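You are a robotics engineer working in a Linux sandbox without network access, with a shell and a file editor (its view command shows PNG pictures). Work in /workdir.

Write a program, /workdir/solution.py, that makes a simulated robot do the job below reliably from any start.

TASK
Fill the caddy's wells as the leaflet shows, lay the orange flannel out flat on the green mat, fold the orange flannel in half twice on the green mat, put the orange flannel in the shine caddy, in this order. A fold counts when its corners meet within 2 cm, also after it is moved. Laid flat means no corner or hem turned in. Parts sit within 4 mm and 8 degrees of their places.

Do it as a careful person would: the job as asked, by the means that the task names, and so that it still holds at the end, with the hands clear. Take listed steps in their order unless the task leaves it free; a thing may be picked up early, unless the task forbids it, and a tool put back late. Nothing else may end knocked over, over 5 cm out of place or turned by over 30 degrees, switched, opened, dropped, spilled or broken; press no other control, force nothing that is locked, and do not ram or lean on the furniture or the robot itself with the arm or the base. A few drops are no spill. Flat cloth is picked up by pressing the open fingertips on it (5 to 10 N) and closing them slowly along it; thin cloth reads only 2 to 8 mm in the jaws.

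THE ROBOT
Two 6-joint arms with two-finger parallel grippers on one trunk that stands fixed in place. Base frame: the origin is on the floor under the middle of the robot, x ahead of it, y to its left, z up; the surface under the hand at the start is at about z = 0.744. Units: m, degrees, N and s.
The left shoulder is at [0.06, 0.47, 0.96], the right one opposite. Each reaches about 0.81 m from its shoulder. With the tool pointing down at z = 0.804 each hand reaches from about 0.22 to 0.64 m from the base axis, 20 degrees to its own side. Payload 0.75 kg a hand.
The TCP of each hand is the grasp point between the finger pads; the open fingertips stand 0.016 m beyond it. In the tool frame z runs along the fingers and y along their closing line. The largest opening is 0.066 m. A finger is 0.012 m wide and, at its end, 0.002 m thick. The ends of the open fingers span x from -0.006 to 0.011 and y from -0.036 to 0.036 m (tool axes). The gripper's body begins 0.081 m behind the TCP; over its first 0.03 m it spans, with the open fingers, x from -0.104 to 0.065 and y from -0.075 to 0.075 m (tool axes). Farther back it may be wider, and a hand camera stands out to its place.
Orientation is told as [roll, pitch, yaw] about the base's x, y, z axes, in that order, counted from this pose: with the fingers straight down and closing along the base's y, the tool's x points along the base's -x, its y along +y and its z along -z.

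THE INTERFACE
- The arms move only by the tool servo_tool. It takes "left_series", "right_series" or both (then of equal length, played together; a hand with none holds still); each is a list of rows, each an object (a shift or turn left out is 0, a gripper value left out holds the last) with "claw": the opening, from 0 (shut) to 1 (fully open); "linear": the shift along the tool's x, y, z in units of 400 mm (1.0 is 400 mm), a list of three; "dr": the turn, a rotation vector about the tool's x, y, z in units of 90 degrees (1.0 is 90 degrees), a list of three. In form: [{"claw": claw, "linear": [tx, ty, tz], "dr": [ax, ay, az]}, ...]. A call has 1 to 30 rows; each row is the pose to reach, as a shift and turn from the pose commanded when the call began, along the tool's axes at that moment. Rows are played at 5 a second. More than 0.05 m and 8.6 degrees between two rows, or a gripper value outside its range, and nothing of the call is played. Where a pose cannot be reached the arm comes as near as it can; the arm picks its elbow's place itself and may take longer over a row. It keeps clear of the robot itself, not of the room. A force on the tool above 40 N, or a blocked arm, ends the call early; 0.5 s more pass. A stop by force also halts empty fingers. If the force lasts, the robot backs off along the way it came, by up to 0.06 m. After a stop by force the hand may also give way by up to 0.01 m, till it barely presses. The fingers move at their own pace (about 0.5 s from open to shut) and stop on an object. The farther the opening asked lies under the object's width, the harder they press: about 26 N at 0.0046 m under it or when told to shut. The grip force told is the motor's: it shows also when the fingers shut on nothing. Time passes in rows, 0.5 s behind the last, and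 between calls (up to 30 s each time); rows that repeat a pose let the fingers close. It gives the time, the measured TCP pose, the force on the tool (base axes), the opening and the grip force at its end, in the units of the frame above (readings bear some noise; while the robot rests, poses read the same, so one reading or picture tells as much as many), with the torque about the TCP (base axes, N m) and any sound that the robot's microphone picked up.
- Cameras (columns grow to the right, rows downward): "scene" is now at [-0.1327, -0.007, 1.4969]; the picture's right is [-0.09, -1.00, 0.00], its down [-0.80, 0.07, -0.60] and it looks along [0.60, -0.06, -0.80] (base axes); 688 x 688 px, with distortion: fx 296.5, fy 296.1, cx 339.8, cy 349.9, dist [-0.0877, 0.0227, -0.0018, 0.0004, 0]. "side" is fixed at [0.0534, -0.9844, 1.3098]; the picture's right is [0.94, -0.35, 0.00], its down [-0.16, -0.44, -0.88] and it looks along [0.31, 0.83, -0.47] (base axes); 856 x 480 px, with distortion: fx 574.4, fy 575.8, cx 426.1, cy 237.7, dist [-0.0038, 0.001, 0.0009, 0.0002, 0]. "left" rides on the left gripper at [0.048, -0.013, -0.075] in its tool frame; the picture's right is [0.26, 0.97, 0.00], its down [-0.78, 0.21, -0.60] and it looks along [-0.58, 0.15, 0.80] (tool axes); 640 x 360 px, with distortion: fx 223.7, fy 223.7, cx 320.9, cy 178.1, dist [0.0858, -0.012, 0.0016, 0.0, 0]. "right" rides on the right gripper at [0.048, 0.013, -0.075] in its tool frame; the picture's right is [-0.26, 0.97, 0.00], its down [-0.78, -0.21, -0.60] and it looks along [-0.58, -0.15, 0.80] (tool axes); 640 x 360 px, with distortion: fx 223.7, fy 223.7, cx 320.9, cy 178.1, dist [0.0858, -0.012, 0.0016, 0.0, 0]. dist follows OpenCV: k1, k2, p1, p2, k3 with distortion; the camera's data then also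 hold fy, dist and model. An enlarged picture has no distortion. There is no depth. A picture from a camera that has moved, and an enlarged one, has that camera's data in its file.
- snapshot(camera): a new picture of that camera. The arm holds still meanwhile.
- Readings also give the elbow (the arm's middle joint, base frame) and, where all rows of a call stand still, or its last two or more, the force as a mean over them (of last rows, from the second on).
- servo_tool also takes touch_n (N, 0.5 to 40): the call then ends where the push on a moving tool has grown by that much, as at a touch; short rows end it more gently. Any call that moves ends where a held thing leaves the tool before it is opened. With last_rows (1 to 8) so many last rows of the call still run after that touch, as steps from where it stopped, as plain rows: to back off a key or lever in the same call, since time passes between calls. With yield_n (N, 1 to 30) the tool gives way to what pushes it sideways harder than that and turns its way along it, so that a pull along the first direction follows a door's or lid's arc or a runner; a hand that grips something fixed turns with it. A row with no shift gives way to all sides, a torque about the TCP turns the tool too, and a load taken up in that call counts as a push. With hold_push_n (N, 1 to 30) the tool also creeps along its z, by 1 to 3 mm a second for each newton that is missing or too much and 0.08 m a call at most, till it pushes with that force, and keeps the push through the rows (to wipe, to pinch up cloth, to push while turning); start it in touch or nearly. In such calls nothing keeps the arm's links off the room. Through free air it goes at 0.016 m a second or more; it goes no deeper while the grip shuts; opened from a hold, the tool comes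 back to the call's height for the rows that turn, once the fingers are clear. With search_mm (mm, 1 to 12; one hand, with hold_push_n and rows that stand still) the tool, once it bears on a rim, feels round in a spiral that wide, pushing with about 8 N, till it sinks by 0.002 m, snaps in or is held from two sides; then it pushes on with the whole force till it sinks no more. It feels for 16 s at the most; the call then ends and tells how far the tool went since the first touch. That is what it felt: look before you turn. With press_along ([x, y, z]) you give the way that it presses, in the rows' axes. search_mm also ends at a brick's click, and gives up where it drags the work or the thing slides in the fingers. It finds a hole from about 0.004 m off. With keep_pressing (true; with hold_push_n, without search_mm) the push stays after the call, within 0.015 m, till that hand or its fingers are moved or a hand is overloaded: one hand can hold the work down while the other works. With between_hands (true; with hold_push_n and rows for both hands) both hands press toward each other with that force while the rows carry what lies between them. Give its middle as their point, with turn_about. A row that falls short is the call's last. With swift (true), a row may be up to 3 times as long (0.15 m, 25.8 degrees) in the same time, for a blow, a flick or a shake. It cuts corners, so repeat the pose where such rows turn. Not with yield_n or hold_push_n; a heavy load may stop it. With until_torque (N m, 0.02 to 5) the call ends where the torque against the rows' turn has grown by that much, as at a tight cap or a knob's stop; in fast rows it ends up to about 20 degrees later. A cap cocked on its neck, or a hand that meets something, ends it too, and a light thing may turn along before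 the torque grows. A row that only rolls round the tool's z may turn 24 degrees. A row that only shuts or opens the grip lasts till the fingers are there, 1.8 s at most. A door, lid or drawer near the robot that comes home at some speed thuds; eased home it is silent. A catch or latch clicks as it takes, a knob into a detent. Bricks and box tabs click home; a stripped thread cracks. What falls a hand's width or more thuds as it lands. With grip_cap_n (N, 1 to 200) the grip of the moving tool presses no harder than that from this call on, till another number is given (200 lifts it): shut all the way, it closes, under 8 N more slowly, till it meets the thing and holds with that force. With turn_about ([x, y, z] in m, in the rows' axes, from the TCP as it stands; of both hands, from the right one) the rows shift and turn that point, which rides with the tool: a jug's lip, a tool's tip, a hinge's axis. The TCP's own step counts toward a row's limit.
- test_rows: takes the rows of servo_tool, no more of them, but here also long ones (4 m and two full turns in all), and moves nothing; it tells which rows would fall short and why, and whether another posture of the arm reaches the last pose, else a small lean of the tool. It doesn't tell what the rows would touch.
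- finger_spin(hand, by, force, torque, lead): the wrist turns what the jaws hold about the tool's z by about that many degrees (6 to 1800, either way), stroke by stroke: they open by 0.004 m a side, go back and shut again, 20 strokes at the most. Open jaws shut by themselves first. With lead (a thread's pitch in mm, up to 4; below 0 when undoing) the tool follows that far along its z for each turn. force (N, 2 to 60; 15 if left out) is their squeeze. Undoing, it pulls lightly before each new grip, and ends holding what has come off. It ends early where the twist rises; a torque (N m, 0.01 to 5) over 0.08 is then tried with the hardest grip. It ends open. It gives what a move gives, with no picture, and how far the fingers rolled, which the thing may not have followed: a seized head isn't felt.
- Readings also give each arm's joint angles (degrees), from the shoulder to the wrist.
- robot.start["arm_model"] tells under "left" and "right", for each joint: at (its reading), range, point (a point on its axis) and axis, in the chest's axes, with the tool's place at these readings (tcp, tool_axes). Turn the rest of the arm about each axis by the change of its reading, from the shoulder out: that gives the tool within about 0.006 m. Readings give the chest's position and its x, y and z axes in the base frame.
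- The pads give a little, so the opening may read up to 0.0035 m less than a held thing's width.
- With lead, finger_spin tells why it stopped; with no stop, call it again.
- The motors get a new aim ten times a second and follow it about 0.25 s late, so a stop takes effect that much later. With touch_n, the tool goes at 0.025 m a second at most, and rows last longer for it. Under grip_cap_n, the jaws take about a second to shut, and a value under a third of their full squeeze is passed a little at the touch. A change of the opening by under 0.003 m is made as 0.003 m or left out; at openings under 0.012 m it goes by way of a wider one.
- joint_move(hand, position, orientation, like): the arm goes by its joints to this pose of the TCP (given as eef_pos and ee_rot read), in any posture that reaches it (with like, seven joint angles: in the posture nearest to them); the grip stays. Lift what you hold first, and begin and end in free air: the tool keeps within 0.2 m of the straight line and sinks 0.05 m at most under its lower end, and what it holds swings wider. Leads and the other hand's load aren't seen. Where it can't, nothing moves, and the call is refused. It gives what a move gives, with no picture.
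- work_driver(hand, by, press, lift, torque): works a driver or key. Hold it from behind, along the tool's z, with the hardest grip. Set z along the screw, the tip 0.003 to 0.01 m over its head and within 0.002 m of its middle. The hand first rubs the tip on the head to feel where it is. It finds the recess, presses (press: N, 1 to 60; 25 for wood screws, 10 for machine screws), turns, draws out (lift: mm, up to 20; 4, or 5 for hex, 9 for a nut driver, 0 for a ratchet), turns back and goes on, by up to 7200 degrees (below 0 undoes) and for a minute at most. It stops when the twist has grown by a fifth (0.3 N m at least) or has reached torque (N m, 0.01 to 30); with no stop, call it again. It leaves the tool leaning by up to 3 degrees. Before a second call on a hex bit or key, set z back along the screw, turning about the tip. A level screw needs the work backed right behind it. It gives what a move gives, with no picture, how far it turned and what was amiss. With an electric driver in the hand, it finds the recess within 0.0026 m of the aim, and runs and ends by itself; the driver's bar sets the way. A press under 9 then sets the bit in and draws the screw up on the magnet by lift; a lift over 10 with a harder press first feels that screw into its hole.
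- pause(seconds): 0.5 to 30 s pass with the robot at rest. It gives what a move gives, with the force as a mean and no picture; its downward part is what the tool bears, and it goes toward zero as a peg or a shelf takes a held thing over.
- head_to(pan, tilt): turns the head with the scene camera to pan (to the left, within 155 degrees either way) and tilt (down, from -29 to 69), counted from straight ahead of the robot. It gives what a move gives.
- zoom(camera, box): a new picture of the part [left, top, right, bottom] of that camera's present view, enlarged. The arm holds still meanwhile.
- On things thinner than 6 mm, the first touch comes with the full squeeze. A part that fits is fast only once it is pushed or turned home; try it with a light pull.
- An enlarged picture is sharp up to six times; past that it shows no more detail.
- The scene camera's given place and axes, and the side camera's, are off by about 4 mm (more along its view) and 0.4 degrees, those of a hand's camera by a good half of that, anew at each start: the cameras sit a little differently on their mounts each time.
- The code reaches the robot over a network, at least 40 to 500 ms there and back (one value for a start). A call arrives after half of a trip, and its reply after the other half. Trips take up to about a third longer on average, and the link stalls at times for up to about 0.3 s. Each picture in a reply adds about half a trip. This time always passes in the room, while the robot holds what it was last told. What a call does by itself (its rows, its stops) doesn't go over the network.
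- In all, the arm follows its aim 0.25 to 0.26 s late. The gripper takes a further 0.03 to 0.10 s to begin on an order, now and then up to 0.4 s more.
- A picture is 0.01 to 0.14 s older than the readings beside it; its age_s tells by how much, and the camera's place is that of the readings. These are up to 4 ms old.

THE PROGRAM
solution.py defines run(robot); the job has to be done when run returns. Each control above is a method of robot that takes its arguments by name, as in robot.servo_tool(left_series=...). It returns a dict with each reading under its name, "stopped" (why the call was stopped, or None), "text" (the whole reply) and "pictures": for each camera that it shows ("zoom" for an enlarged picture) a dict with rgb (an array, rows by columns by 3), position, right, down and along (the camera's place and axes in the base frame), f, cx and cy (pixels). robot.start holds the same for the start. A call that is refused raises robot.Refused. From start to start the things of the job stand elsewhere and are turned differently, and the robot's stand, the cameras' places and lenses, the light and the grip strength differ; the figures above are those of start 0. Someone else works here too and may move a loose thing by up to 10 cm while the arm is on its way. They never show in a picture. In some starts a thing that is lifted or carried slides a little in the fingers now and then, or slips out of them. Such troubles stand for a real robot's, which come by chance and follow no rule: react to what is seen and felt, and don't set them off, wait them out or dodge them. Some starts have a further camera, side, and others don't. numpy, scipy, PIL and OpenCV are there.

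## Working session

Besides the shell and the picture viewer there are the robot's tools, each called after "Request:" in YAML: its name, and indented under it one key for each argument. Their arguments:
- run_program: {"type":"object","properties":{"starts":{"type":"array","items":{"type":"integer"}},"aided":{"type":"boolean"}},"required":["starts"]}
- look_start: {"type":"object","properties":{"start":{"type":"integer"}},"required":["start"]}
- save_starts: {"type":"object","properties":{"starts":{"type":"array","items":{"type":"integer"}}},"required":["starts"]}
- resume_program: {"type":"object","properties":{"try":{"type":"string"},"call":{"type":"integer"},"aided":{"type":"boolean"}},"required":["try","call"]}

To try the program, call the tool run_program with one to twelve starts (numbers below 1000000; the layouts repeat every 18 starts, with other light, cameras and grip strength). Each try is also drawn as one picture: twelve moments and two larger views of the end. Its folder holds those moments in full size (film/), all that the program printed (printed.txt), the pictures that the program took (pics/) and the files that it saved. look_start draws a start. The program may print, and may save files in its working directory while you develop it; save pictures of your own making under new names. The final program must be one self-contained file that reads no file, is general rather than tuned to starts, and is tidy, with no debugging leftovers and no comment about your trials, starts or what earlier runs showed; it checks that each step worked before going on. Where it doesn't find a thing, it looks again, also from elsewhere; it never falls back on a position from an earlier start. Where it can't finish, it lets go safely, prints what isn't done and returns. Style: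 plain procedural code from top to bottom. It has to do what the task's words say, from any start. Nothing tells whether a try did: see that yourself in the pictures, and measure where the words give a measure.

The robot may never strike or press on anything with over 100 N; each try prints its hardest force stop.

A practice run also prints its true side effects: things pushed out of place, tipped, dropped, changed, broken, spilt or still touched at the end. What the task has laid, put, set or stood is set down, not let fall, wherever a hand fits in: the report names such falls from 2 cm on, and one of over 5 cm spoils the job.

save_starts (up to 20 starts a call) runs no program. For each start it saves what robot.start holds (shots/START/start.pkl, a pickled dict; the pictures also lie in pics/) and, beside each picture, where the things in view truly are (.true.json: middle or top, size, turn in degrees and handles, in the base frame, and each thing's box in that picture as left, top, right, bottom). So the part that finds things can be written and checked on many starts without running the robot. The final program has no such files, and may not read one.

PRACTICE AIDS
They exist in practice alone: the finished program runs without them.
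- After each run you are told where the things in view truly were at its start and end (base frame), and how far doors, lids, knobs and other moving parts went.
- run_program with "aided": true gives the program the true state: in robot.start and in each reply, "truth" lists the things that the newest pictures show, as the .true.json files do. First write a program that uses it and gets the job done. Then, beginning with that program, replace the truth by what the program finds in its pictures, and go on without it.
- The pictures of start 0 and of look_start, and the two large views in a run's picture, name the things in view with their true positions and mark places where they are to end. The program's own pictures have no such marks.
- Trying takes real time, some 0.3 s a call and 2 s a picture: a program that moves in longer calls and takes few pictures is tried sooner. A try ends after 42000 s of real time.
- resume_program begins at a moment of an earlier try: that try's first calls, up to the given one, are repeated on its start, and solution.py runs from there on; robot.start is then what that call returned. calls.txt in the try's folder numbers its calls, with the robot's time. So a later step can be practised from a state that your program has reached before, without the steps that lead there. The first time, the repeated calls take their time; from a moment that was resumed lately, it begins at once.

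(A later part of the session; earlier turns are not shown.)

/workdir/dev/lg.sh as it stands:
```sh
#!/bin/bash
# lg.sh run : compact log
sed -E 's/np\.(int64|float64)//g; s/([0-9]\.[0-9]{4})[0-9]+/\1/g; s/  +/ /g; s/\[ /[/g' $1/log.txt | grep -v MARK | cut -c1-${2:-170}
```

```bash
cd /workdir; dev/lg.sh runs/028_start22 200 | tail -30; echo; dev/lg.sh runs/028_start26 200 | tail -75
```

```text
37 t50 gripped right [0.3551 -0.0111 0.7772] miss [-0.2 -0.1 0.2] [0.1 0.3 -0.2] F [4.7, 8.8, 0.0] w 0.0542 20.2
42 t59 HELD 0.009 0.46 0.0492
42 t59 WELL [-0.1822 0.1686 0. ] 44
43 t60 STOPPED servo_tool stopped in row 1 (right hand): the held thing left the tool; the commanded pose is now the measured one
49 t66 WELLS [] [('0.29', array([-1., 2.])), ('0.21', array([-7., 5.])), ('0.04', array([4., -7.])), ('0.18', array([-6., 5.]))]
51 t66 SEEN wax tin 0 0.38 [0.6095 0.1287 0.74 ] [0. 0. 1.] [0.383, -0.376, 0.759] 180
51 t66 SEEN wax tin 0 0.37 [0.5845 0.2568 0.74 ] [0.9976 0.0698 0. ] [0.383, -0.376, 0.759] 180
52 t66 SEEN wax tin 1 0.32 [0.3451 -0.5334 0.759 ] [0. 0. 1.] [0.383, -0.376, 0.759] 180
52 t66 SEEN wax tin 1 0.40 [0.2351 -0.3909 0.74 ] [-0.1045 0.9945 0. ] [0.383, -0.376, 0.759] 180
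54 t98 SEEN wax tin 2 0.24 [0.3626 0.3117 0.74 ] [0. 0. 1.] [0.383, -0.376, 0.759] 180
54 t98 SEEN wax tin 2 0.38 [0.2608 0.4177 0.74 ] [1. 0. 0.] [0.383, -0.376, 0.759] 180
56 t102 SEEN wax tin 3 0.19 [0.2485 0.1362 0.74 ] [0. 0. 1.] [0.383, -0.376, 0.759] 180
56 t102 SEEN wax tin 3 0.28 [0.264 0.0764 0.74 ] [0.9994 0.0349 0. ] [0.383, -0.376, 0.759] 180
59 t112 SEEN wax tin 4 0.19 [0.2791 -0.1695 0.74 ] [0. 0. 1.] [0.383, -0.376, 0.759] 180
59 t112 SEEN wax tin 4 0.41 [0.2587 -0.1779 0.74 ] [0.9976 -0.0698 0. ] [0.383, -0.376, 0.759] 180
61 t117 SEEN wax tin 5 0.24 [0.3505 -0.3632 0.759 ] [0. 0. 1.] [0.383, -0.376, 0.759] 180
61 t117 SEEN wax tin 5 0.37 [0.2578 -0.3757 0.74 ] [0.9976 -0.0698 0. ] [0.383, -0.376, 0.759] 180
63 t121 SEEN wax tin 6 0.40 [0.3464 -0.552 0.759 ] [0. 0. 1.] [0.383, -0.376, 0.759] 180
63 t121 SEEN wax tin 6 0.48 [0.3726 -0.4997 0.759 ] [0.3746 0.9272 0. ] [0.383, -0.376, 0.759] 180
66 t131 SEEN wax tin 7 0.25 [0.353 0.2915 0.74 ] [0. 0. 1.] [0.383, -0.376, 0.759] 180
66 t131 SEEN wax tin 7 0.22 [0.3556 0.2992 0.74 ] [-0. 1. 0.] [0.383, -0.376, 0.759] 180
68 t135 SEEN wax tin 8 0.24 [0.4615 0.1512 0.74 ] [0. 0. 1.] [0.383, -0.376, 0.759] 180
68 t135 SEEN wax tin 8 0.19 [0.5567 0.2102 0.74 ] [0.9848 0.1736 0. ] [0.383, -0.376, 0.759] 180
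71 t145 SEEN wax tin 9 0.04 [0.3998 -0.0192 0.744 ] [0. 0. 1.] [0.383, -0.376, 0.759] 180
71 t145 SEEN wax tin 9 0.07 [0.5288 -0.0054 0.744 ] [0.2756 0.9613 0. ] [0.383, -0.376, 0.759] 180
73 t149 SEEN wax tin 10 0.43 [0.4556 -0.369 0.746 ] [0. 0. 1.] [0.383, -0.376, 0.759] 180
73 t149 SEEN wax tin 10 0.53 [0.5293 -0.3306 0.74 ] [-0. -1. 0.] [0.383, -0.376, 0.759] 180
75 t153 SEEN wax tin 11 0.43 [0.3752 -0.4934 0.759 ] [0. 0. 1.] [0.383, -0.376, 0.759] 180
75 t153 SEEN wax tin 11 0.54 [0.5592 -0.5691 0.746 ] [0.0349 -0.9994 0. ] [0.383, -0.376, 0.759] 180
75 t153 TROUBLE the wax tin was not found

231 t401 STAND UP left 0.0 0.15
234 t409 CLOSE left cream jar 0.46 [0.201 0.4563 0.74 ] [-0.9994 0.0349 0. ] [0.333, -0.393, 0.777]
241 t420 WELLS [0, 1] [('0.87', array([-0., -1.])), ('0.69', array([-1., -1.])), ('0.51', array([4., 9.])), ('0.10', array([-4., -1.]))]
243 t420 SEEN cream jar 0 0.25 [0.4212 0.242 0.74 ] [0. 0. 1.] [0.333, -0.393, 0.777] 31
243 t420 SEEN cream jar 0 0.54 [0.4156 0.273 0.74 ] [0.4384 -0.8988 0. ] [0.333, -0.393, 0.777] 31
244 t420 SEEN cream jar 1 0.46 [0.3249 -0.378 0.759 ] [0. 0. 1.] [0.333, -0.393, 0.777] 31
244 t420 SEEN cream jar 1 0.39 [0.3553 -0.3889 0.759 ] [-0.9903 0.1392 0. ] [0.333, -0.393, 0.777] 31
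246 t448 SEEN cream jar 2 0.49 [0.1782 0.4448 0.74 ] [0. 0. 1.] [0.333, -0.393, 0.777] 31
246 t448 SEEN cream jar 2 0.61 [0.2096 0.457 0.74 ] [-1. 0. 0.] [0.333, -0.393, 0.777] 31
246 t448 STAND UP left 0.0 0.15
249 t456 CLOSE left cream jar 0.42 [0.2023 0.4575 0.74 ] [-0.9994 0.0349 0. ] [0.333, -0.393, 0.777]
256 t467 WELLS [0, 1] [('0.87', array([-0., -1.])), ('0.69', array([-1., -1.])), ('0.51', array([4., 9.])), ('0.09', array([-4., -1.]))]
258 t467 SEEN cream jar 0 0.25 [0.4214 0.2419 0.74 ] [0. 0. 1.] [0.333, -0.393, 0.777] 31
258 t467 SEEN cream jar 0 0.55 [0.4158 0.2731 0.74 ] [0.4384 -0.8988 0. ] [0.333, -0.393, 0.777] 31
259 t467 SEEN cream jar 1 0.46 [0.3248 -0.3778 0.759 ] [0. 0. 1.] [0.333, -0.393, 0.777] 31
259 t467 SEEN cream jar 1 0.38 [0.3336 -0.3874 0.759 ] [0.9994 -0.0349 0. ] [0.333, -0.393, 0.777] 31
261 t496 SEEN cream jar 2 0.45 [0.1783 0.4468 0.74 ] [0. 0. 1.] [0.333, -0.393, 0.777] 31
261 t496 SEEN cream jar 2 0.61 [0.2095 0.4574 0.74 ] [-1. 0. 0.] [0.333, -0.393, 0.777] 31
261 t496 STAND UP left 0.0 0.15
264 t504 CLOSE left cream jar 0.44 [0.2017 0.4581 0.74 ] [-0.9976 0.0698 0. ] [0.333, -0.393, 0.777]
271 t514 WELLS [0, 1] [('0.87', array([-0., -1.])), ('0.70', array([-1., -1.])), ('0.51', array([4., 9.])), ('0.10', array([-4., -1.]))]
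273 t514 SEEN cream jar 0 0.25 [0.3916 0.3088 0.74 ] [0. 0. 1.] [0.333, -0.393, 0.777] 31
273 t514 SEEN cream jar 0 0.54 [0.4159 0.2731 0.74 ] [0.4384 -0.8988 0. ] [0.333, -0.393, 0.777] 31
274 t514 SEEN cream jar 1 0.46 [0.3249 -0.3779 0.759 ] [0. 0. 1.] [0.333, -0.393, 0.777] 31
274 t514 SEEN cream jar 1 0.38 [0.3335 -0.3874 0.759 ] [0.9994 -0.0349 0. ] [0.333, -0.393, 0.777] 31
276 t541 SEEN cream jar 2 0.50 [0.1788 0.445 0.74 ] [0. 0. 1.] [0.333, -0.393, 0.777] 31
276 t541 SEEN cream jar 2 0.59 [0.2101 0.457 0.74 ] [-1. 0. 0.] [0.333, -0.393, 0.777] 31
276 t541 STAND UP left 0.0 0.15
279 t549 CLOSE left cream jar 0.42 [0.202 0.4562 0.74 ] [-0.9994 0.0349 0. ] [0.333, -0.393, 0.777]
286 t560 WELLS [0, 1] [('0.87', array([-0., -1.])), ('0.69', array([-1., -1.])), ('0.52', array([4., 9.])), ('0.09', array([-3., 0.]))]
288 t560 SEEN cream jar 0 0.25 [0.4214 0.242 0.74 ] [0. 0. 1.] [0.333, -0.393, 0.777] 31
288 t560 SEEN cream jar 0 0.54 [0.4158 0.2731 0.74 ] [0.4384 -0.8988 0. ] [0.333, -0.393, 0.777] 31
289 t560 SEEN cream jar 1 0.46 [0.3247 -0.3778 0.759 ] [0. 0. 1.] [0.333, -0.393, 0.777] 31
289 t560 SEEN cream jar 1 0.38 [0.3553 -0.3896 0.759 ] [-0.9848 0.1736 0. ] [0.333, -0.393, 0.777] 31
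291 t588 SEEN cream jar 2 0.51 [0.1784 0.4433 0.74 ] [0. 0. 1.] [0.333, -0.393, 0.777] 31
291 t588 SEEN cream jar 2 0.61 [0.2095 0.4567 0.74 ] [-1. 0. 0.] [0.333, -0.393, 0.777] 31
291 t588 STAND UP left 0.0 0.15
294 t596 CLOSE left cream jar 0.45 [0.2011 0.4563 0.74 ] [-0.9994 0.0349 0. ] [0.333, -0.393, 0.777]
301 t606 WELLS [0, 1] [('0.87', array([-0., -1.])), ('0.69', array([-1., -1.])), ('0.51', array([4., 9.])), ('0.10', array([-4., -1.]))]
303 t606 SEEN cream jar 0 0.25 [0.4213 0.2419 0.74 ] [0. 0. 1.] [0.333, -0.393, 0.777] 31
303 t606 SEEN cream jar 0 0.52 [0.4085 0.2695 0.74 ] [0.4067 -0.9135 0. ] [0.333, -0.393, 0.777] 31
304 t606 SEEN cream jar 1 0.45 [0.3248 -0.3778 0.759 ] [0. 0. 1.] [0.333, -0.393, 0.777] 31
304 t606 SEEN cream jar 1 0.38 [0.3336 -0.3874 0.759 ] [0.9994 -0.0349 0. ] [0.333, -0.393, 0.777] 31
306 t634 SEEN cream jar 2 0.50 [0.1786 0.4431 0.74 ] [0. 0. 1.] [0.333, -0.393, 0.777] 31
306 t634 SEEN cream jar 2 0.61 [0.2098 0.4569 0.74 ] [-1. 0. 0.] [0.333, -0.393, 0.777] 31
306 t634 STAND UP left 0.0 0.15
309 t642 CLOSE left cream jar 0.43 [0.2022 0.4567 0.74 ] [-0.9994 0.0349 0. ] [0.333, -0.393, 0.777]
316 t653 WELLS [0, 1] [('0.87', array([-0., -1.])), ('0.69', array([-1., -1.])), ('0.52', array([4., 9.])), ('0.09', array([-4., -1.]))]
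318 t653 SEEN cream jar 0 0.25 [0.4213 0.2419 0.74 ] [0. 0. 1.] [0.333, -0.393, 0.777] 31
318 t653 SEEN cream jar 0 0.55 [0.416 0.2731 0.74 ] [0.4384 -0.8988 0. ] [0.333, -0.393, 0.777] 31
319 t653 SEEN cream jar 1 0.45 [0.3247 -0.3776 0.759 ] [0. 0. 1.] [0.333, -0.393, 0.777] 31
319 t653 SEEN cream jar 1 0.39 [0.3335 -0.3874 0.759 ] [0.9994 -0.0349 0. ] [0.333, -0.393, 0.777] 31
321 t678 SEEN cream jar 2 0.51 [0.1785 0.4464 0.74 ] [0. 0. 1.] [0.333, -0.393, 0.777] 31
321 t678 SEEN cream jar 2 0.62 [0.2098 0.4574 0.74 ] [-1. 0. 0.] [0.333, -0.393, 0.777] 31
321 t678 STAND UP left 0.0 0.15
324 t686 CLOSE left cream jar 0.46 [0.2011 0.4571 0.74 ] [-0.9994 0.0349 0. ] [0.333, -0.393, 0.777]
331 t696 WELLS [0, 1] [('0.87', array([-0., -1.])), ('0.69', array([-1., -1.])), ('0.51', array([4., 9.])), ('0.09', array([-4., -1.]))]
333 t696 SEEN cream jar 0 0.25 [0.3913 0.3086 0.74 ] [0. 0. 1.] [0.333, -0.393, 0.777] 31
333 t696 SEEN cream jar 0 0.54 [0.4158 0.2731 0.74 ] [0.4384 -0.8988 0. ] [0.333, -0.393, 0.777] 31
334 t696 SEEN cream jar 1 0.46 [0.3247 -0.3777 0.759 ] [0. 0. 1.] [0.333, -0.393, 0.777] 31
334 t696 SEEN cream jar 1 0.38 [0.3336 -0.3874 0.759 ] [0.9994 -0.0349 0. ] [0.333, -0.393, 0.777] 31
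336 t722 SEEN cream jar 2 0.49 [0.1785 0.4429 0.74 ] [0. 0. 1.] [0.333, -0.393, 0.777] 31
336 t722 SEEN cream jar 2 0.61 [0.2097 0.4566 0.74 ] [-1. 0. 0.] [0.333, -0.393, 0.777] 31
336 t722 STAND UP left 0.0 0.15
339 t729 CLOSE left cream jar 0.43 [0.2017 0.4576 0.74 ] [-0.9976 0.0698 0. ] [0.333, -0.393, 0.777]
346 t740 WELLS [0, 1] [('0.87', array([-0., -1.])), ('0.69', array([-1., -1.])), ('0.51', array([4., 9.])), ('0.09', array([-4., -1.]))]
348 t740 SEEN cream jar 0 0.25 [0.4213 0.2421 0.74 ] [0. 0. 1.] [0.333, -0.393, 0.777] 31
348 t740 SEEN cream jar 0 0.55 [0.4157 0.2731 0.74 ] [0.4384 -0.8988 0. ] [0.333, -0.393, 0.777] 31
349 t740 SEEN cream jar 1 0.45 [0.3248 -0.3778 0.759 ] [0. 0. 1.] [0.333, -0.393, 0.777] 31
349 t740 SEEN cream jar 1 0.39 [0.3334 -0.3873 0.759 ] [0.9994 -0.0349 0. ] [0.333, -0.393, 0.777] 31
351 t765 SEEN cream jar 2 0.46 [0.1784 0.447 0.74 ] [0. 0. 1.] [0.333, -0.393, 0.777] 31
351 t765 SEEN cream jar 2 0.62 [0.2097 0.4575 0.74 ] [-1. 0. 0.] [0.333, -0.393, 0.777] 31
351 t765 STAND UP left 0.0 0.15
354 t773 CLOSE left cream jar 0.44 [0.2016 0.4578 0.74 ] [-0.9976 0.0698 0. ] [0.333, -0.393, 0.777]
357 t776 TROUBLE the wells could not all be filled
```

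```bash
cd /workdir && dev/lg.sh runs/028_start22 200 | head -22; echo; dev/lg.sh runs/028_start26 200 | grep -n "" | sed -n '38,75p'; echo; dev/lg.sh runs/028_start14 160 | grep -v "SEEN\|CLOSE\|gripped\|stood\|over well\|tried" | head -50
```

```text
3 t8 cached calibration
5 t8 WELLS [] [('0.33', array([-4., 3.])), ('0.21', array([-9., 7.])), ('0.04', array([4., -7.])), ('0.18', array([-6., 5.]))]
7 t8 SEEN wax tin 0 0.85 [0.3441 0.173 0.74 ] [0. 0. 1.] [0.343, 0.172, 0.753] 0
7 t8 WELL GRIP 0.0 16.2749
10 t14 CLOSE left wax tin 0.88 [0.3439 0.1733 0.74 ] [0. 0. 1.] [0.343, 0.172, 0.753]
12 t16 CLOSE left wax tin 0.85 [0.3439 0.1742 0.74 ] [0. 0. 1.] [0.343, 0.172, 0.753]
18 t22 gripped left [0.346 0.1709 0.7732] miss [0. -1. 0.2] [-0.2 0.2 0.8] F [5.4, -4.1, 0.5] w 0.0542 20.5
22 t29 stood left [0.3545 -0.0173 0.7774] miss [-1.2 0.9 -21.8] [-0.3 0.3 0. ] F [-4.8, 8.7, 8.0] w 0.0542 20.2
29 t43 CLOSE right wax tin 0.94 [0.3537 -0.0134 0.744 ] [0. 0. 1.] [0.354, -0.015, 0.757]
31 t44 CLOSE right wax tin 0.90 [0.3537 -0.0135 0.744 ] [0. 0. 1.] [0.354, -0.015, 0.757]
37 t50 gripped right [0.3551 -0.0111 0.7772] miss [-0.2 -0.1 0.2] [0.1 0.3 -0.2] F [4.7, 8.8, 0.0] w 0.0542 20.2
42 t59 HELD 0.009 0.46 0.0492
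42 t59 WELL [-0.1822 0.1686 0. ] 44
43 t60 STOPPED servo_tool stopped in row 1 (right hand): the held thing left the tool; the commanded pose is now the measured one
49 t66 WELLS [] [('0.29', array([-1., 2.])), ('0.21', array([-7., 5.])), ('0.04', array([4., -7.])), ('0.18', array([-6., 5.]))]
51 t66 SEEN wax tin 0 0.38 [0.6095 0.1287 0.74 ] [0. 0. 1.] [0.383, -0.376, 0.759] 180
51 t66 SEEN wax tin 0 0.37 [0.5845 0.2568 0.74 ] [0.9976 0.0698 0. ] [0.383, -0.376, 0.759] 180
52 t66 SEEN wax tin 1 0.32 [0.3451 -0.5334 0.759 ] [0. 0. 1.] [0.383, -0.376, 0.759] 180
52 t66 SEEN wax tin 1 0.40 [0.2351 -0.3909 0.74 ] [-0.1045 0.9945 0. ] [0.383, -0.376, 0.759] 180
54 t98 SEEN wax tin 2 0.24 [0.3626 0.3117 0.74 ] [0. 0. 1.] [0.383, -0.376, 0.759] 180
54 t98 SEEN wax tin 2 0.38 [0.2608 0.4177 0.74 ] [1. 0. 0.] [0.383, -0.376, 0.759] 180
56 t102 SEEN wax tin 3 0.19 [0.2485 0.1362 0.74 ] [0. 0. 1.] [0.383, -0.376, 0.759] 180

38:121 t174 CLOSE right dauber 0.77 [0.3196 -0.0182 0.744 ] [0. 0. 1.] [0.32, -0.022, 0.783]
39:128 t182 gripped right [0.3202 -0.0161 0.7783] miss [-0.9 -0.5 -0.7] [0. 0.2 0.1] F [4.5, 5.5, -0.2] w 0.0264 20.3
40:133 t190 HELD 0.005 0.26 0.0264
41:133 t190 WELL [0.0711 0.7933 0. ] 64
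42:138 t195 over well right [0.3314 -0.3333 0.8052] miss [1.4 0.9 0.9] [0.4 -0.1 -0.1] F [-1.4, -0.9, -4.3] w 0.0264 20.7
43:139 t197 tried 0.0066 right [0.3292 -0.3341 0.7917] miss [-0.8 0.1 -0.6] [0.2 0.1 -0.6] F [2.6, 1.6, 3.2] w 0.0264 20.5
44:140 t198 seated 0.0134 right [0.3283 -0.3341 0.7849] miss [-1.6 0.1 -0.4] [0.2 0.3 -0.7] F [0.0, 1.2, 3.0] w 0.0264 20.6
45:146 t206 WELLS [0, 1] [('0.87', array([0., -1.])), ('0.64', array([-1., -1.])), ('0.02', array([3., -9.])), ('0.09', array([-4., -0.]))]
46:148 t206 SEEN cream jar 0 0.78 [0.3948 0.1983 0.74 ] [0. 0. 1.] [0.394, 0.195, 0.764] 0
47:148 t206 WELL GRIP 0.0 75.8023
48:151 t213 CLOSE left cream jar 0.87 [0.3931 0.1973 0.74 ] [0. 0. 1.] [0.394, 0.195, 0.764]
49:153 t214 CLOSE left cream jar 0.89 [0.3931 0.1973 0.74 ] [0. 0. 1.] [0.394, 0.195, 0.764]
50:159 t221 gripped left [0.3939 0.1962 0.7749] miss [-0.8 1.5 -0.1] [-0.1 0.2 -0.1] F [1.0, -1.6, -0.5] w 0.0427 20.7
51:163 t229 stood left [0.3202 -0.0168 0.7788] miss [-0.4 -0.7 -22.1] [-0.2 0.2 -0.1] F [1.8, -2.5, 9.2] w 0.0427 20.7
52:170 t244 CLOSE right cream jar 0.82 [0.3207 -0.0136 0.744 ] [0. 0. 1.] [0.321, -0.017, 0.768]
53:172 t245 CLOSE right cream jar 0.84 [0.3208 -0.0126 0.744 ] [0. 0. 1.] [0.321, -0.017, 0.768]
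54:178 t252 gripped right [0.3211 -0.011 0.7775] miss [-1.2 -1. -1.5] [-0.2 0.3 -0.4] F [1.1, 2.0, 0.5] w 0.043 20.7
55:183 t260 HELD 0.002 0.55 0.043
56:183 t260 WELL [-0.5326 1.2435 0. ] 47
57:188 t266 over well right [0.3297 -0.3926 0.8016] miss [1.2 -1.2 1.1] [-0. 0.1 -0.6] F [-1.5, -0.2, -7.1] w 0.043 21.4
58:189 t267 tried 0.0036 right [0.3288 -0.3927 0.791 ] miss [0.4 -1.2 2.4] [-0. -0.1 -0.5] F [-1.2, 2.3, 15.8] w 0.0432 20.8
59:190 t268 seated 0.0107 right [0.3283 -0.3881 0.7838] miss [-0.2 3.4 2.3] [0.2 -0. 0.1] F [-2.5, 5.3, 16.4] w 0.043 20.9
60:196 t277 WELLS [0, 1] [('0.87', array([-0., -1.])), ('0.69', array([-1., -1.])), ('0.52', array([4., 9.])), ('0.09', array([-4., -1.]))]
61:198 t277 SEEN cream jar 0 0.25 [0.4213 0.242 0.74 ] [0. 0. 1.] [0.333, -0.393, 0.777] 31
62:198 t277 SEEN cream jar 0 0.54 [0.4158 0.2731 0.74 ] [0.4384 -0.8988 0. ] [0.333, -0.393, 0.777] 31
63:199 t277 SEEN cream jar 1 0.46 [0.3248 -0.3778 0.759 ] [0. 0. 1.] [0.333, -0.393, 0.777] 31
64:199 t277 SEEN cream jar 1 0.39 [0.3336 -0.3874 0.759 ] [0.9994 -0.0349 0. ] [0.333, -0.393, 0.777] 31
65:201 t303 SEEN cream jar 2 0.47 [0.1778 0.4428 0.74 ] [0. 0. 1.] [0.333, -0.393, 0.777] 31
66:201 t303 SEEN cream jar 2 0.61 [0.2095 0.4568 0.74 ] [-1. 0. 0.] [0.333, -0.393, 0.777] 31
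67:201 t303 STAND UP left 0.0 0.15
68:204 t311 CLOSE left cream jar 0.45 [0.2011 0.4559 0.74 ] [-0.9994 0.0349 0. ] [0.333, -0.393, 0.777]
69:211 t322 WELLS [0, 1] [('0.87', array([-0., -1.])), ('0.69', array([-1., -1.])), ('0.51', array([4., 9.])), ('0.10', array([-4., -0.]))]
70:213 t322 SEEN cream jar 0 0.25 [0.4213 0.242 0.74 ] [0. 0. 1.] [0.333, -0.393, 0.777] 31
71:213 t322 SEEN cream jar 0 0.54 [0.4158 0.2731 0.74 ] [0.4384 -0.8988 0. ] [0.333, -0.393, 0.777] 31
72:214 t322 SEEN cream jar 1 0.45 [0.3248 -0.3778 0.759 ] [0. 0. 1.] [0.333, -0.393, 0.777] 31
73:214 t322 SEEN cream jar 1 0.39 [0.3552 -0.3889 0.759 ] [-0.9903 0.1392 0. ] [0.333, -0.393, 0.777] 31
74:216 t351 SEEN cream jar 2 0.47 [0.1785 0.445 0.74 ] [0. 0. 1.] [0.333, -0.393, 0.777] 31
75:216 t351 SEEN cream jar 2 0.60 [0.2098 0.4571 0.74 ] [-1. 0. 0.] [0.333, -0.393, 0.777] 31

3 t8 cached calibration
5 t8 WELLS [] [('0.19', array([-6., 3.])), ('0.16', array([-5., 4.])), ('0.14', array([-9., 9.])), ('0.10', array([5., -8.]))]
7 t8 WELL GRIP 0.0 30.4980
44 t66 HELD -0.001 0.73 0.054
44 t66 WELL [1.0494 -0.026 0. ] 35
51 t74 seated 0.0127 right [0.2302 -0.1736 0.7778] miss [-0.8 0.2 0.3] [-0.3 0.5 0.1] F [-1.4, -1.2, 10.1] w 0.054 33.3
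57 t83 WELLS [0] [('0.51', array([-1., -1.])), ('0.18', array([-6., 4.])), ('0.14', array([-9., 9.])), ('0.10', array([5., -8.]))]
64 t120 WELL GRIP -0.1396 54.2181
80 t139 WELLS [0] [('0.51', array([-1., -1.])), ('0.17', array([-5., 4.])), ('0.13', array([-9., 9.])), ('0.10', array([5., -8.]))]
87 t176 WELL GRIP -0.1396 54.2076
103 t195 WELLS [0] [('0.51', array([-1., -1.])), ('0.16', array([-5., 4.])), ('0.13', array([-9., 9.])), ('0.11', array([5., -8.]))]
110 t232 WELL GRIP -0.1396 54.2074
126 t249 WELLS [0] [('0.51', array([-1., -1.])), ('0.17', array([-5., 4.])), ('0.13', array([-9., 9.])), ('0.10', array([5., -8.]))]
128 t249 WELL GRIP -0.1396 54.2080
163 t302 HELD -0.002 0.41 0.0264
163 t302 WELL [1.0808 0.1107 0. ] 59
170 t313 STOPPED servo_tool stopped in row 3 (right hand): it sank and bears again, or is held from two sides; the commanded pose is now the measured one
170 t313 SEARCH stopped in row 3 (right hand): it sank and bears again, or is held from two sides; the commanded pose is now the measured one
170 t313 seated 0.0130 right [0.2285 -0.233 0.778 ] miss [0. 0. 0.] [0. 0. 0.] F [-0.5, -2.6, -0.5] w 0.0264 33.0
176 t321 WELLS [0, 1] [('0.51', array([-1., -1.])), ('0.63', array([-1., 1.])), ('0.14', array([-9., 9.])), ('0.10', array([5., -8.]))]
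178 t321 WELL GRIP 0.4188 126.2524
214 t379 HELD -0.002 0.54 0.0428
214 t379 WELL [-1.3436 2.3341 0. ] 44
220 t386 seated 0.0127 right [0.2253 -0.2967 0.7796] miss [-1.5 -1.3 0.3] [-0.3 0. -0.3] F [-2.6, -3.6, 8.5] w 0.0428 33.0
226 t397 WELLS [0, 1, 2] [('0.51', array([-1., -1.])), ('0.67', array([-1., 1.])), ('0.64', array([-2., -0.])), ('0.10', array([5., -8.]))]
228 t397 WELL GRIP 0.4188 114.8650
264 t453 HELD -0.002 0.18 0.0304
276 t474 WELLS [0, 1, 2] [('0.51', array([-1., -1.])), ('0.67', array([-1., 1.])), ('0.65', array([-2., -0.])), ('0.10', array([5., -8.]))]
278 t474 WELL GRIP 0.4188 114.8616
295 t499 HELD -0.001 0.21 0.0304
307 t520 WELLS [0, 1, 2] [('0.51', array([-1., -1.])), ('0.67', array([-1., 1.])), ('0.64', array([-2., 0.])), ('0.10', array([5., -8.]))]
309 t520 WELL GRIP 0.4188 114.8621
326 t546 HELD -0.001 0.25 0.0304
338 t567 WELLS [0, 1, 2] [('0.51', array([-1., -1.])), ('0.67', array([-1., 1.])), ('0.64', array([-2., -0.])), ('0.10', array([5., -8.]))]
340 t567 WELL GRIP 0.4188 114.8634
357 t592 HELD -0.003 0.22 0.0304
369 t614 WELLS [0, 1, 2] [('0.51', array([-1., -1.])), ('0.67', array([-1., 1.])), ('0.64', array([-2., -0.])), ('0.10', array([5., -8.]))]
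371 t614 WELL GRIP 0.4188 114.8617
388 t639 HELD -0.001 0.25 0.0304
400 t660 WELLS [0, 1, 2] [('0.51', array([-1., -1.])), ('0.66', array([-1., 1.])), ('0.64', array([-2., -0.])), ('0.10', array([5., -8.]))]
402 t660 WELL GRIP 0.4188 114.8634
418 t684 HELD 0.000 0.18 0.0304
430 t706 WELLS [0, 1, 2] [('0.51', array([-1., -1.])), ('0.65', array([-1., 1.])), ('0.66', array([-2., -0.])), ('0.10', array([5., -8.]))]
432 t706 WELL GRIP 0.4188 114.8655
449 t731 HELD -0.002 0.22 0.0304
461 t752 WELLS [0, 1, 2] [('0.51', array([-1., -1.])), ('0.66', array([-1., 1.])), ('0.64', array([-2., -0.])), ('0.10', array([5., -8.]))]
463 t752 WELL GRIP 0.4188 114.8603
480 t777 HELD -0.001 0.20 0.0304
492 t799 WELLS [0, 1, 2] [('0.51', array([-1., -1.])), ('0.67', array([-1., 1.])), ('0.64', array([-2., -0.])), ('0.10', array([5., -8.]))]
494 t799 WELL GRIP 0.4188 114.8608
```

```bash
cd /workdir && for s in 24 12 35; do echo == $s; dev/lg.sh runs/028_start$s 130 | grep -v "gripped\|stood\|over well\|tried\|WELL GRIP" | cut -c1-140| head -48; done
```

```text
== 24
3 t8 cached calibration
5 t8 WELLS [] [('0.35', array([-3., 2.])), ('0.25', array([-7., 5.])), ('0.02', array([1., -3.])), ('0.11', array([-3., -0.]))]
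7 t8 SEEN wax tin 0 0.83 [0.3884 0.4239 0.74 ] [0. 0. 1.] [0.394, 0.424, 0.753] 0
10 t16 CLOSE left wax tin 0.91 [0.3876 0.4228 0.74 ] [0. 0. 1.] [0.394, 0.424, 0.753]
12 t18 CLOSE left wax tin 0.85 [0.3877 0.4229 0.74 ] [0. 0. 1.] [0.394, 0.424, 0.753]
29 t54 CLOSE right wax tin 0.94 [0.3207 -0.0136 0.744 ] [0. 0. 1.] [0.327, -0.013, 0.757]
31 t56 CLOSE right wax tin 0.90 [0.3209 -0.0134 0.744 ] [0. 0. 1.] [0.327, -0.013, 0.757]
40 t70 HELD 0.001 0.67 0.0545
40 t70 WELL [-0.0464 0.7322 0. ] 44
45 t77 seated 0.0135 right [0.3271 -0.2758 0.7788] miss [-0.7 -0.2 -0.5] [-0.3 -0. -0.1] F [2.2, 0.1, 2.8] w 0.0545 32.3
51 t86 WELLS [0] [('0.84', array([-2., -0.])), ('0.24', array([-5., 3.])), ('0.08', array([-9., 7.])), ('0.11', array([-3., -0.]))
53 t86 SEEN dauber 0 0.71 [0.2688 0.4157 0.74 ] [0. 0. 1.] [0.274, 0.415, 0.779] 0
56 t94 CLOSE left dauber 0.74 [0.267 0.4142 0.74 ] [0. 0. 1.] [0.274, 0.415, 0.779]
58 t95 CLOSE left dauber 0.73 [0.267 0.4144 0.74 ] [0. 0. 1.] [0.274, 0.415, 0.779]
76 t132 CLOSE right dauber 0.77 [0.3222 -0.0115 0.744 ] [0. 0. 1.] [0.33, -0.011, 0.783]
78 t134 CLOSE right dauber 0.77 [0.3223 -0.0118 0.744 ] [0. 0. 1.] [0.33, -0.011, 0.783]
90 t152 HELD -0.003 0.28 0.0262
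90 t152 WELL [-0.041 0.4338 0. ] 64
94 t159 seated 0.0093 right [0.3282 -0.3353 0.783 ] miss [0.3 -0.5 3.7] [0.2 -0.1 -0. ] F [-3.4, -0.9, 20.0] w 0.0262 32.6
100 t167 WELLS [0, 1] [('0.86', array([-2., -0.])), ('0.68', array([0., 1.])), ('0.08', array([-9., 7.])), ('0.11', array([-3., -0
102 t167 SEEN cream jar 0 0.82 [0.2965 0.2206 0.74 ] [0. 0. 1.] [0.302, 0.221, 0.764] 0
105 t176 CLOSE left cream jar 0.85 [0.2945 0.2201 0.74 ] [0. 0. 1.] [0.302, 0.221, 0.764]
107 t177 CLOSE left cream jar 0.85 [0.2949 0.2199 0.74 ] [0. 0. 1.] [0.302, 0.221, 0.764]
125 t211 CLOSE right cream jar 0.81 [0.3197 -0.0127 0.744 ] [0. 0. 1.] [0.327, -0.012, 0.768]
127 t213 CLOSE right cream jar 0.83 [0.3199 -0.0119 0.744 ] [0. 0. 1.] [0.327, -0.012, 0.768]
139 t232 HELD 0.003 0.66 0.0425
139 t232 WELL [-0.2676 0.6396 0. ] 45
146 t244 STOPPED servo_tool stopped in row 3 (right hand): it sank and bears again, or is held from two sides; the commanded pose 
146 t244 SEARCH stopped in row 3 (right hand): it sank and bears again, or is held from two sides; the commanded pose is now the m
146 t244 seated 0.0124 right [0.323 -0.3921 0.7856] miss [0. 0. 0.] [0. 0. 0.] F [-1.5, 0.6, 3.3] w 0.0427 32.7
152 t253 WELLS [0, 1, 2] [('0.86', array([-2., -0.])), ('0.67', array([-0., 1.])), ('0.86', array([-1., 2.])), ('0.10', array([-4.
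154 t253 SEEN edge dye bottle 0 0.75 [0.3109 0.494 0.74 ] [0. 0. 1.] [0.315, 0.492, 0.777] 0
157 t260 CLOSE left edge dye bottle 0.77 [0.3084 0.491 0.74 ] [0. 0. 1.] [0.315, 0.492, 0.777]
159 t261 CLOSE left edge dye bottle 0.78 [0.3084 0.491 0.74 ] [0. 0. 1.] [0.315, 0.492, 0.777]
177 t298 CLOSE right edge dye bottle 0.73 [0.316 -0.0115 0.744 ] [0. 0. 1.] [0.324, -0.011, 0.781]
179 t300 CLOSE right edge dye bottle 0.75 [0.3163 -0.0118 0.744 ] [0. 0. 1.] [0.324, -0.011, 0.781]
190 t320 HELD 0.000 0.32 0.0302
190 t320 WELL [-0.6327 0.1046 0. ] 58
197 t329 seated 0.0130 right [0.3264 -0.464 0.7889] miss [-1.3 -0.5 0. ] [0.2 0.2 -0.3] F [0.5, 0.4, 6.9] w 0.0302 32.3
203 t338 WELLS [0, 1, 2, 3] [('0.86', array([-2., -0.])), ('0.67', array([-0., 1.])), ('0.86', array([-1., 2.])), ('0.66', array([
== 12
3 t8 cached calibration
5 t8 WELLS [] [('0.33', array([-3., 2.])), ('0.19', array([-4., 4.])), ('0.03', array([5., -6.])), ('0.16', array([-2., 3.]))]
7 t8 SEEN wax tin 0 0.71 [0.2386 0.2207 0.74 ] [0. 0. 1.] [0.24, 0.217, 0.753] 0
10 t16 CLOSE left wax tin 0.91 [0.2334 0.2178 0.74 ] [0. 0. 1.] [0.24, 0.217, 0.753]
12 t19 CLOSE left wax tin 0.86 [0.2341 0.2174 0.74 ] [0. 0. 1.] [0.24, 0.217, 0.753]
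28 t48 CLOSE right wax tin 0.95 [0.3221 -0.0124 0.744 ] [0. 0. 1.] [0.324, -0.016, 0.757]
30 t50 CLOSE right wax tin 0.91 [0.322 -0.0121 0.744 ] [0. 0. 1.] [0.324, -0.016, 0.757]
41 t66 HELD -0.002 0.79 0.0542
41 t66 WELL [-0.4188 0.3891 0. ] 44
45 t72 seated 0.0108 right [0.2809 -0.3229 0.7782] miss [-1.4 0.4 2.2] [0.1 -0. 0.6] F [-3.1, -2.3, 23.1] w 0.0541 32.4
51 t81 WELLS [0] [('0.88', array([-2., 1.])), ('0.19', array([-4., 4.])), ('0.03', array([7., -9.])), ('0.15', array([-2., 4.]))]
53 t81 SEEN dauber 0 0.77 [0.2631 0.4281 0.74 ] [0. 0. 1.] [0.265, 0.424, 0.779] 0
56 t88 CLOSE left dauber 0.68 [0.2532 0.4243 0.74 ] [0. 0. 1.] [0.265, 0.424, 0.779]
58 t89 CLOSE left dauber 0.71 [0.2534 0.4241 0.74 ] [0. 0. 1.] [0.265, 0.424, 0.779]
76 t125 CLOSE right dauber 0.81 [0.3212 -0.0121 0.744 ] [0. 0. 1.] [0.323, -0.016, 0.783]
78 t126 CLOSE right dauber 0.79 [0.3212 -0.0123 0.744 ] [0. 0. 1.] [0.323, -0.016, 0.783]
90 t145 HELD 0.002 0.23 0.0264
102 t168 WELLS [0] [('0.88', array([-2., 1.])), ('0.19', array([-4., 4.])), ('0.03', array([1., -2.])), ('0.15', array([-2., 4.]))
104 t168 SEEN dauber 0 0.80 [0.3208 -0.0163 0.744 ] [0. 0. 1.] [0.321, -0.02, 0.783] 0
107 t176 CLOSE right dauber 0.77 [0.3193 -0.0161 0.744 ] [0. 0. 1.] [0.321, -0.02, 0.783]
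109 t177 CLOSE right dauber 0.80 [0.3193 -0.0161 0.744 ] [0. 0. 1.] [0.321, -0.02, 0.783]
120 t195 HELD 0.003 0.18 0.0264
132 t217 WELLS [0] [('0.87', array([-2., 1.])), ('0.21', array([-4., 3.])), ('0.03', array([7., -9.])), ('0.15', array([-2., 4.]))
134 t217 SEEN dauber 0 0.80 [0.3211 -0.0171 0.744 ] [0. 0. 1.] [0.322, -0.021, 0.783] 0
137 t226 CLOSE right dauber 0.78 [0.3194 -0.0166 0.744 ] [0. 0. 1.] [0.322, -0.021, 0.783]
139 t227 CLOSE right dauber 0.81 [0.3192 -0.0166 0.744 ] [0. 0. 1.] [0.322, -0.021, 0.783]
150 t245 HELD 0.058 0.13 0.0264
162 t267 WELLS [0] [('0.88', array([-2., 1.])), ('0.20', array([-4., 4.])), ('0.03', array([7., -8.])), ('0.16', array([-2., 4.]))
164 t267 SEEN dauber 0 0.79 [0.3212 -0.0156 0.744 ] [0. 0. 1.] [0.322, -0.019, 0.783] 0
167 t275 CLOSE right dauber 0.81 [0.3195 -0.0151 0.744 ] [0. 0. 1.] [0.322, -0.019, 0.783]
169 t277 CLOSE right dauber 0.81 [0.3194 -0.0152 0.744 ] [0. 0. 1.] [0.322, -0.019, 0.783]
180 t294 HELD 0.000 0.20 0.0264
192 t317 WELLS [0] [('0.88', array([-2., 1.])), ('0.20', array([-4., 4.])), ('0.03', array([1., -2.])), ('0.15', array([-1., 3.]))
194 t317 SEEN dauber 0 0.79 [0.322 -0.015 0.744] [0. 0. 1.] [0.323, -0.019, 0.783] 0
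197 t326 CLOSE right dauber 0.79 [0.3204 -0.0146 0.744 ] [0. 0. 1.] [0.323, -0.019, 0.783]
199 t327 CLOSE right dauber 0.81 [0.32 -0.0146 0.744 ] [0. 0. 1.] [0.323, -0.019, 0.783]
210 t345 HELD 0.002 0.28 0.0264
210 t345 WELL [-0.9243 0.4557 0. ] 62
217 t354 seated 0.0138 right [0.2839 -0.3832 0.7822] miss [1.3 2. -0.8] [0.3 -0.3 0.2] F [2.0, 3.2, 3.9] w 0.0265 32.8
223 t363 WELLS [0, 1] [('0.87', array([-2., 1.])), ('0.69', array([-1., -0.])), ('0.03', array([1., -2.])), ('0.12', array([-2., 3
225 t363 SEEN cream jar 0 0.82 [0.3155 0.2716 0.74 ] [0. 0. 1.] [0.317, 0.267, 0.764] 0
228 t370 CLOSE left cream jar 0.86 [0.3083 0.2697 0.74 ] [0. 0. 1.] [0.317, 0.267, 0.764]
230 t372 CLOSE left cream jar 0.87 [0.3092 0.2691 0.74 ] [0. 0. 1.] [0.317, 0.267, 0.764]
246 t404 CLOSE right cream jar 0.82 [0.3213 -0.012 0.744 ] [0. 0. 1.] [0.323, -0.016, 0.768]
248 t406 CLOSE right cream jar 0.86 [0.321 -0.0116 0.744 ] [0. 0. 1.] [0.323, -0.016, 0.768]
259 t424 HELD -0.002 0.72 0.0427
259 t424 WELL [-1.0624 0.6066 0. ] 48
266 t441 STOPPED servo_tool stopped in row 3 (right hand): it sank and bears again, or is held from two sides; the commanded pose 
== 35
3 t7 cached calibration
5 t7 WELLS [] [('0.32', array([-5., 3.])), ('0.21', array([-5., 4.])), ('0.04', array([2., -7.])), ('0.16', array([-7., 6.]))]
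7 t7 SEEN wax tin 0 0.81 [0.4544 0.3433 0.74 ] [0. 0. 1.] [0.442, 0.344, 0.753] 0
10 t13 CLOSE left wax tin 0.91 [0.4547 0.3438 0.74 ] [0. 0. 1.] [0.442, 0.344, 0.753]
12 t15 CLOSE left wax tin 0.86 [0.4547 0.3437 0.74 ] [0. 0. 1.] [0.442, 0.344, 0.753]
29 t46 CLOSE right wax tin 0.94 [0.3669 -0.0127 0.744 ] [0. 0. 1.] [0.355, -0.013, 0.757]
31 t48 CLOSE right wax tin 0.90 [0.3669 -0.0129 0.744 ] [0. 0. 1.] [0.355, -0.013, 0.757]
42 t63 HELD -0.003 0.45 0.0543
42 t63 WELL [0.6297 0.4758 0. ] 46
47 t69 seated 0.0118 right [0.3941 -0.377 0.7765] miss [-2.6 -0.2 1.2] [0.1 0.2 0.1] F [-4.7, -0.6, 11.1] w 0.0543 28.3
53 t77 WELLS [0] [('0.85', array([-1., -1.])), ('0.21', array([-5., 4.])), ('0.04', array([3., -7.])), ('0.17', array([-7., 6.]))]
55 t77 SEEN dauber 0 0.67 [0.485 0.1532 0.74 ] [0. 0. 1.] [0.472, 0.154, 0.779] 0
58 t84 CLOSE left dauber 0.75 [0.4839 0.1539 0.74 ] [0. 0. 1.] [0.472, 0.154, 0.779]
60 t85 CLOSE left dauber 0.69 [0.4837 0.1541 0.74 ] [0. 0. 1.] [0.472, 0.154, 0.779]
78 t114 CLOSE right dauber 0.73 [0.3623 -0.0146 0.744 ] [0. 0. 1.] [0.351, -0.015, 0.783]
80 t115 CLOSE right dauber 0.75 [0.3622 -0.0149 0.744 ] [0. 0. 1.] [0.351, -0.015, 0.783]
92 t132 HELD -0.003 0.24 0.0263
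104 t154 WELLS [0] [('0.85', array([-1., -1.])), ('0.21', array([-5., 4.])), ('0.03', array([3., -6.])), ('0.17', array([-7., 6.])
106 t154 SEEN dauber 0 0.75 [0.3668 -0.0167 0.744 ] [0. 0. 1.] [0.355, -0.016, 0.783] 0
109 t161 CLOSE right dauber 0.74 [0.3656 -0.0158 0.744 ] [0. 0. 1.] [0.355, -0.016, 0.783]
111 t162 CLOSE right dauber 0.74 [0.3657 -0.016 0.744 ] [0. 0. 1.] [0.355, -0.016, 0.783]
122 t178 HELD -0.002 0.32 0.0265
122 t178 WELL [0.299 1.0376 0. ] 65
129 t186 seated 0.0117 right [0.3906 -0.4403 0.7766] miss [-2. 0.2 1.3] [0.1 0.3 0.6] F [-1.9, 0.5, 14.6] w 0.0265 28.5
135 t195 WELLS [0, 1] [('0.86', array([-2., -1.])), ('0.68', array([-2., -1.])), ('0.04', array([3., -7.])), ('0.17', array([-7., 
137 t195 SEEN cream jar 0 0.79 [0.3707 0.1975 0.74 ] [0. 0. 1.] [0.358, 0.198, 0.764] 0
140 t202 CLOSE left cream jar 0.83 [0.3693 0.1979 0.74 ] [0. 0. 1.] [0.358, 0.198, 0.764]
142 t203 CLOSE left cream jar 0.86 [0.3694 0.1976 0.74 ] [0. 0. 1.] [0.358, 0.198, 0.764]
160 t231 CLOSE right cream jar 0.82 [0.3654 -0.0158 0.744 ] [0. 0. 1.] [0.355, -0.015, 0.768]
162 t233 CLOSE right cream jar 0.82 [0.3658 -0.0153 0.744 ] [0. 0. 1.] [0.355, -0.015, 0.768]
174 t251 HELD -0.001 0.65 0.0426
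174 t251 WELL [-0.5175 -0.4453 0. ] 50
181 t275 SEARCH None
181 t275 seated 0.0111 right [0.3894 -0.5018 0.7791] miss [0. 0. 0.] [0. 0. 0.] F [2.8, 1.5, 7.2] w 0.0426 29.5
187 t283 WELLS [0, 1, 2] [('0.85', array([-1., -1.])), ('0.67', array([-1., -1.])), ('0.85', array([-2., 1.])), ('0.16', array([-7
189 t283 SEEN edge dye bottle 0 0.72 [0.3699 0.2636 0.74 ] [0. 0. 1.] [0.357, 0.264, 0.777] 0
192 t289 CLOSE left edge dye bottle 0.75 [0.3689 0.2632 0.74 ] [0. 0. 1.] [0.357, 0.264, 0.777]
194 t290 CLOSE left edge dye bottle 0.74 [0.3691 0.2631 0.74 ] [0. 0. 1.] [0.357, 0.264, 0.777]
212 t319 CLOSE right edge dye bottle 0.77 [0.3646 -0.0104 0.744 ] [0. 0. 1.] [0.353, -0.01, 0.781]
214 t320 CLOSE right edge dye bottle 0.79 [0.3645 -0.0105 0.744 ] [0. 0. 1.] [0.353, -0.01, 0.781]
226 t338 HELD -0.002 0.17 0.0307
239 t362 WELLS [0, 1, 2] [('0.85', array([-1., -1.])), ('0.67', array([-1., -1.])), ('0.86', array([-2., 1.])), ('0.16', array([-7
241 t362 SEEN edge dye bottle 0 0.76 [0.3672 -0.018 0.744 ] [0. 0. 1.] [0.355, -0.017, 0.781] 0
244 t369 CLOSE right edge dye bottle 0.78 [0.3661 -0.0177 0.744 ] [0. 0. 1.] [0.355, -0.017, 0.781]
246 t370 CLOSE right edge dye bottle 0.78 [0.3665 -0.0176 0.744 ] [0. 0. 1.] [0.355, -0.017, 0.781]
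258 t388 HELD 0.040 0.22 0.0307
271 t413 WELLS [0, 1, 2] [('0.85', array([-1., -1.])), ('0.68', array([-2., -1.])), ('0.86', array([-2., 1.])), ('0.17', array([-7
273 t413 SEEN edge dye bottle 0 0.75 [0.3664 -0.0195 0.744 ] [0. 0. 1.] [0.354, -0.018, 0.781] 0
```

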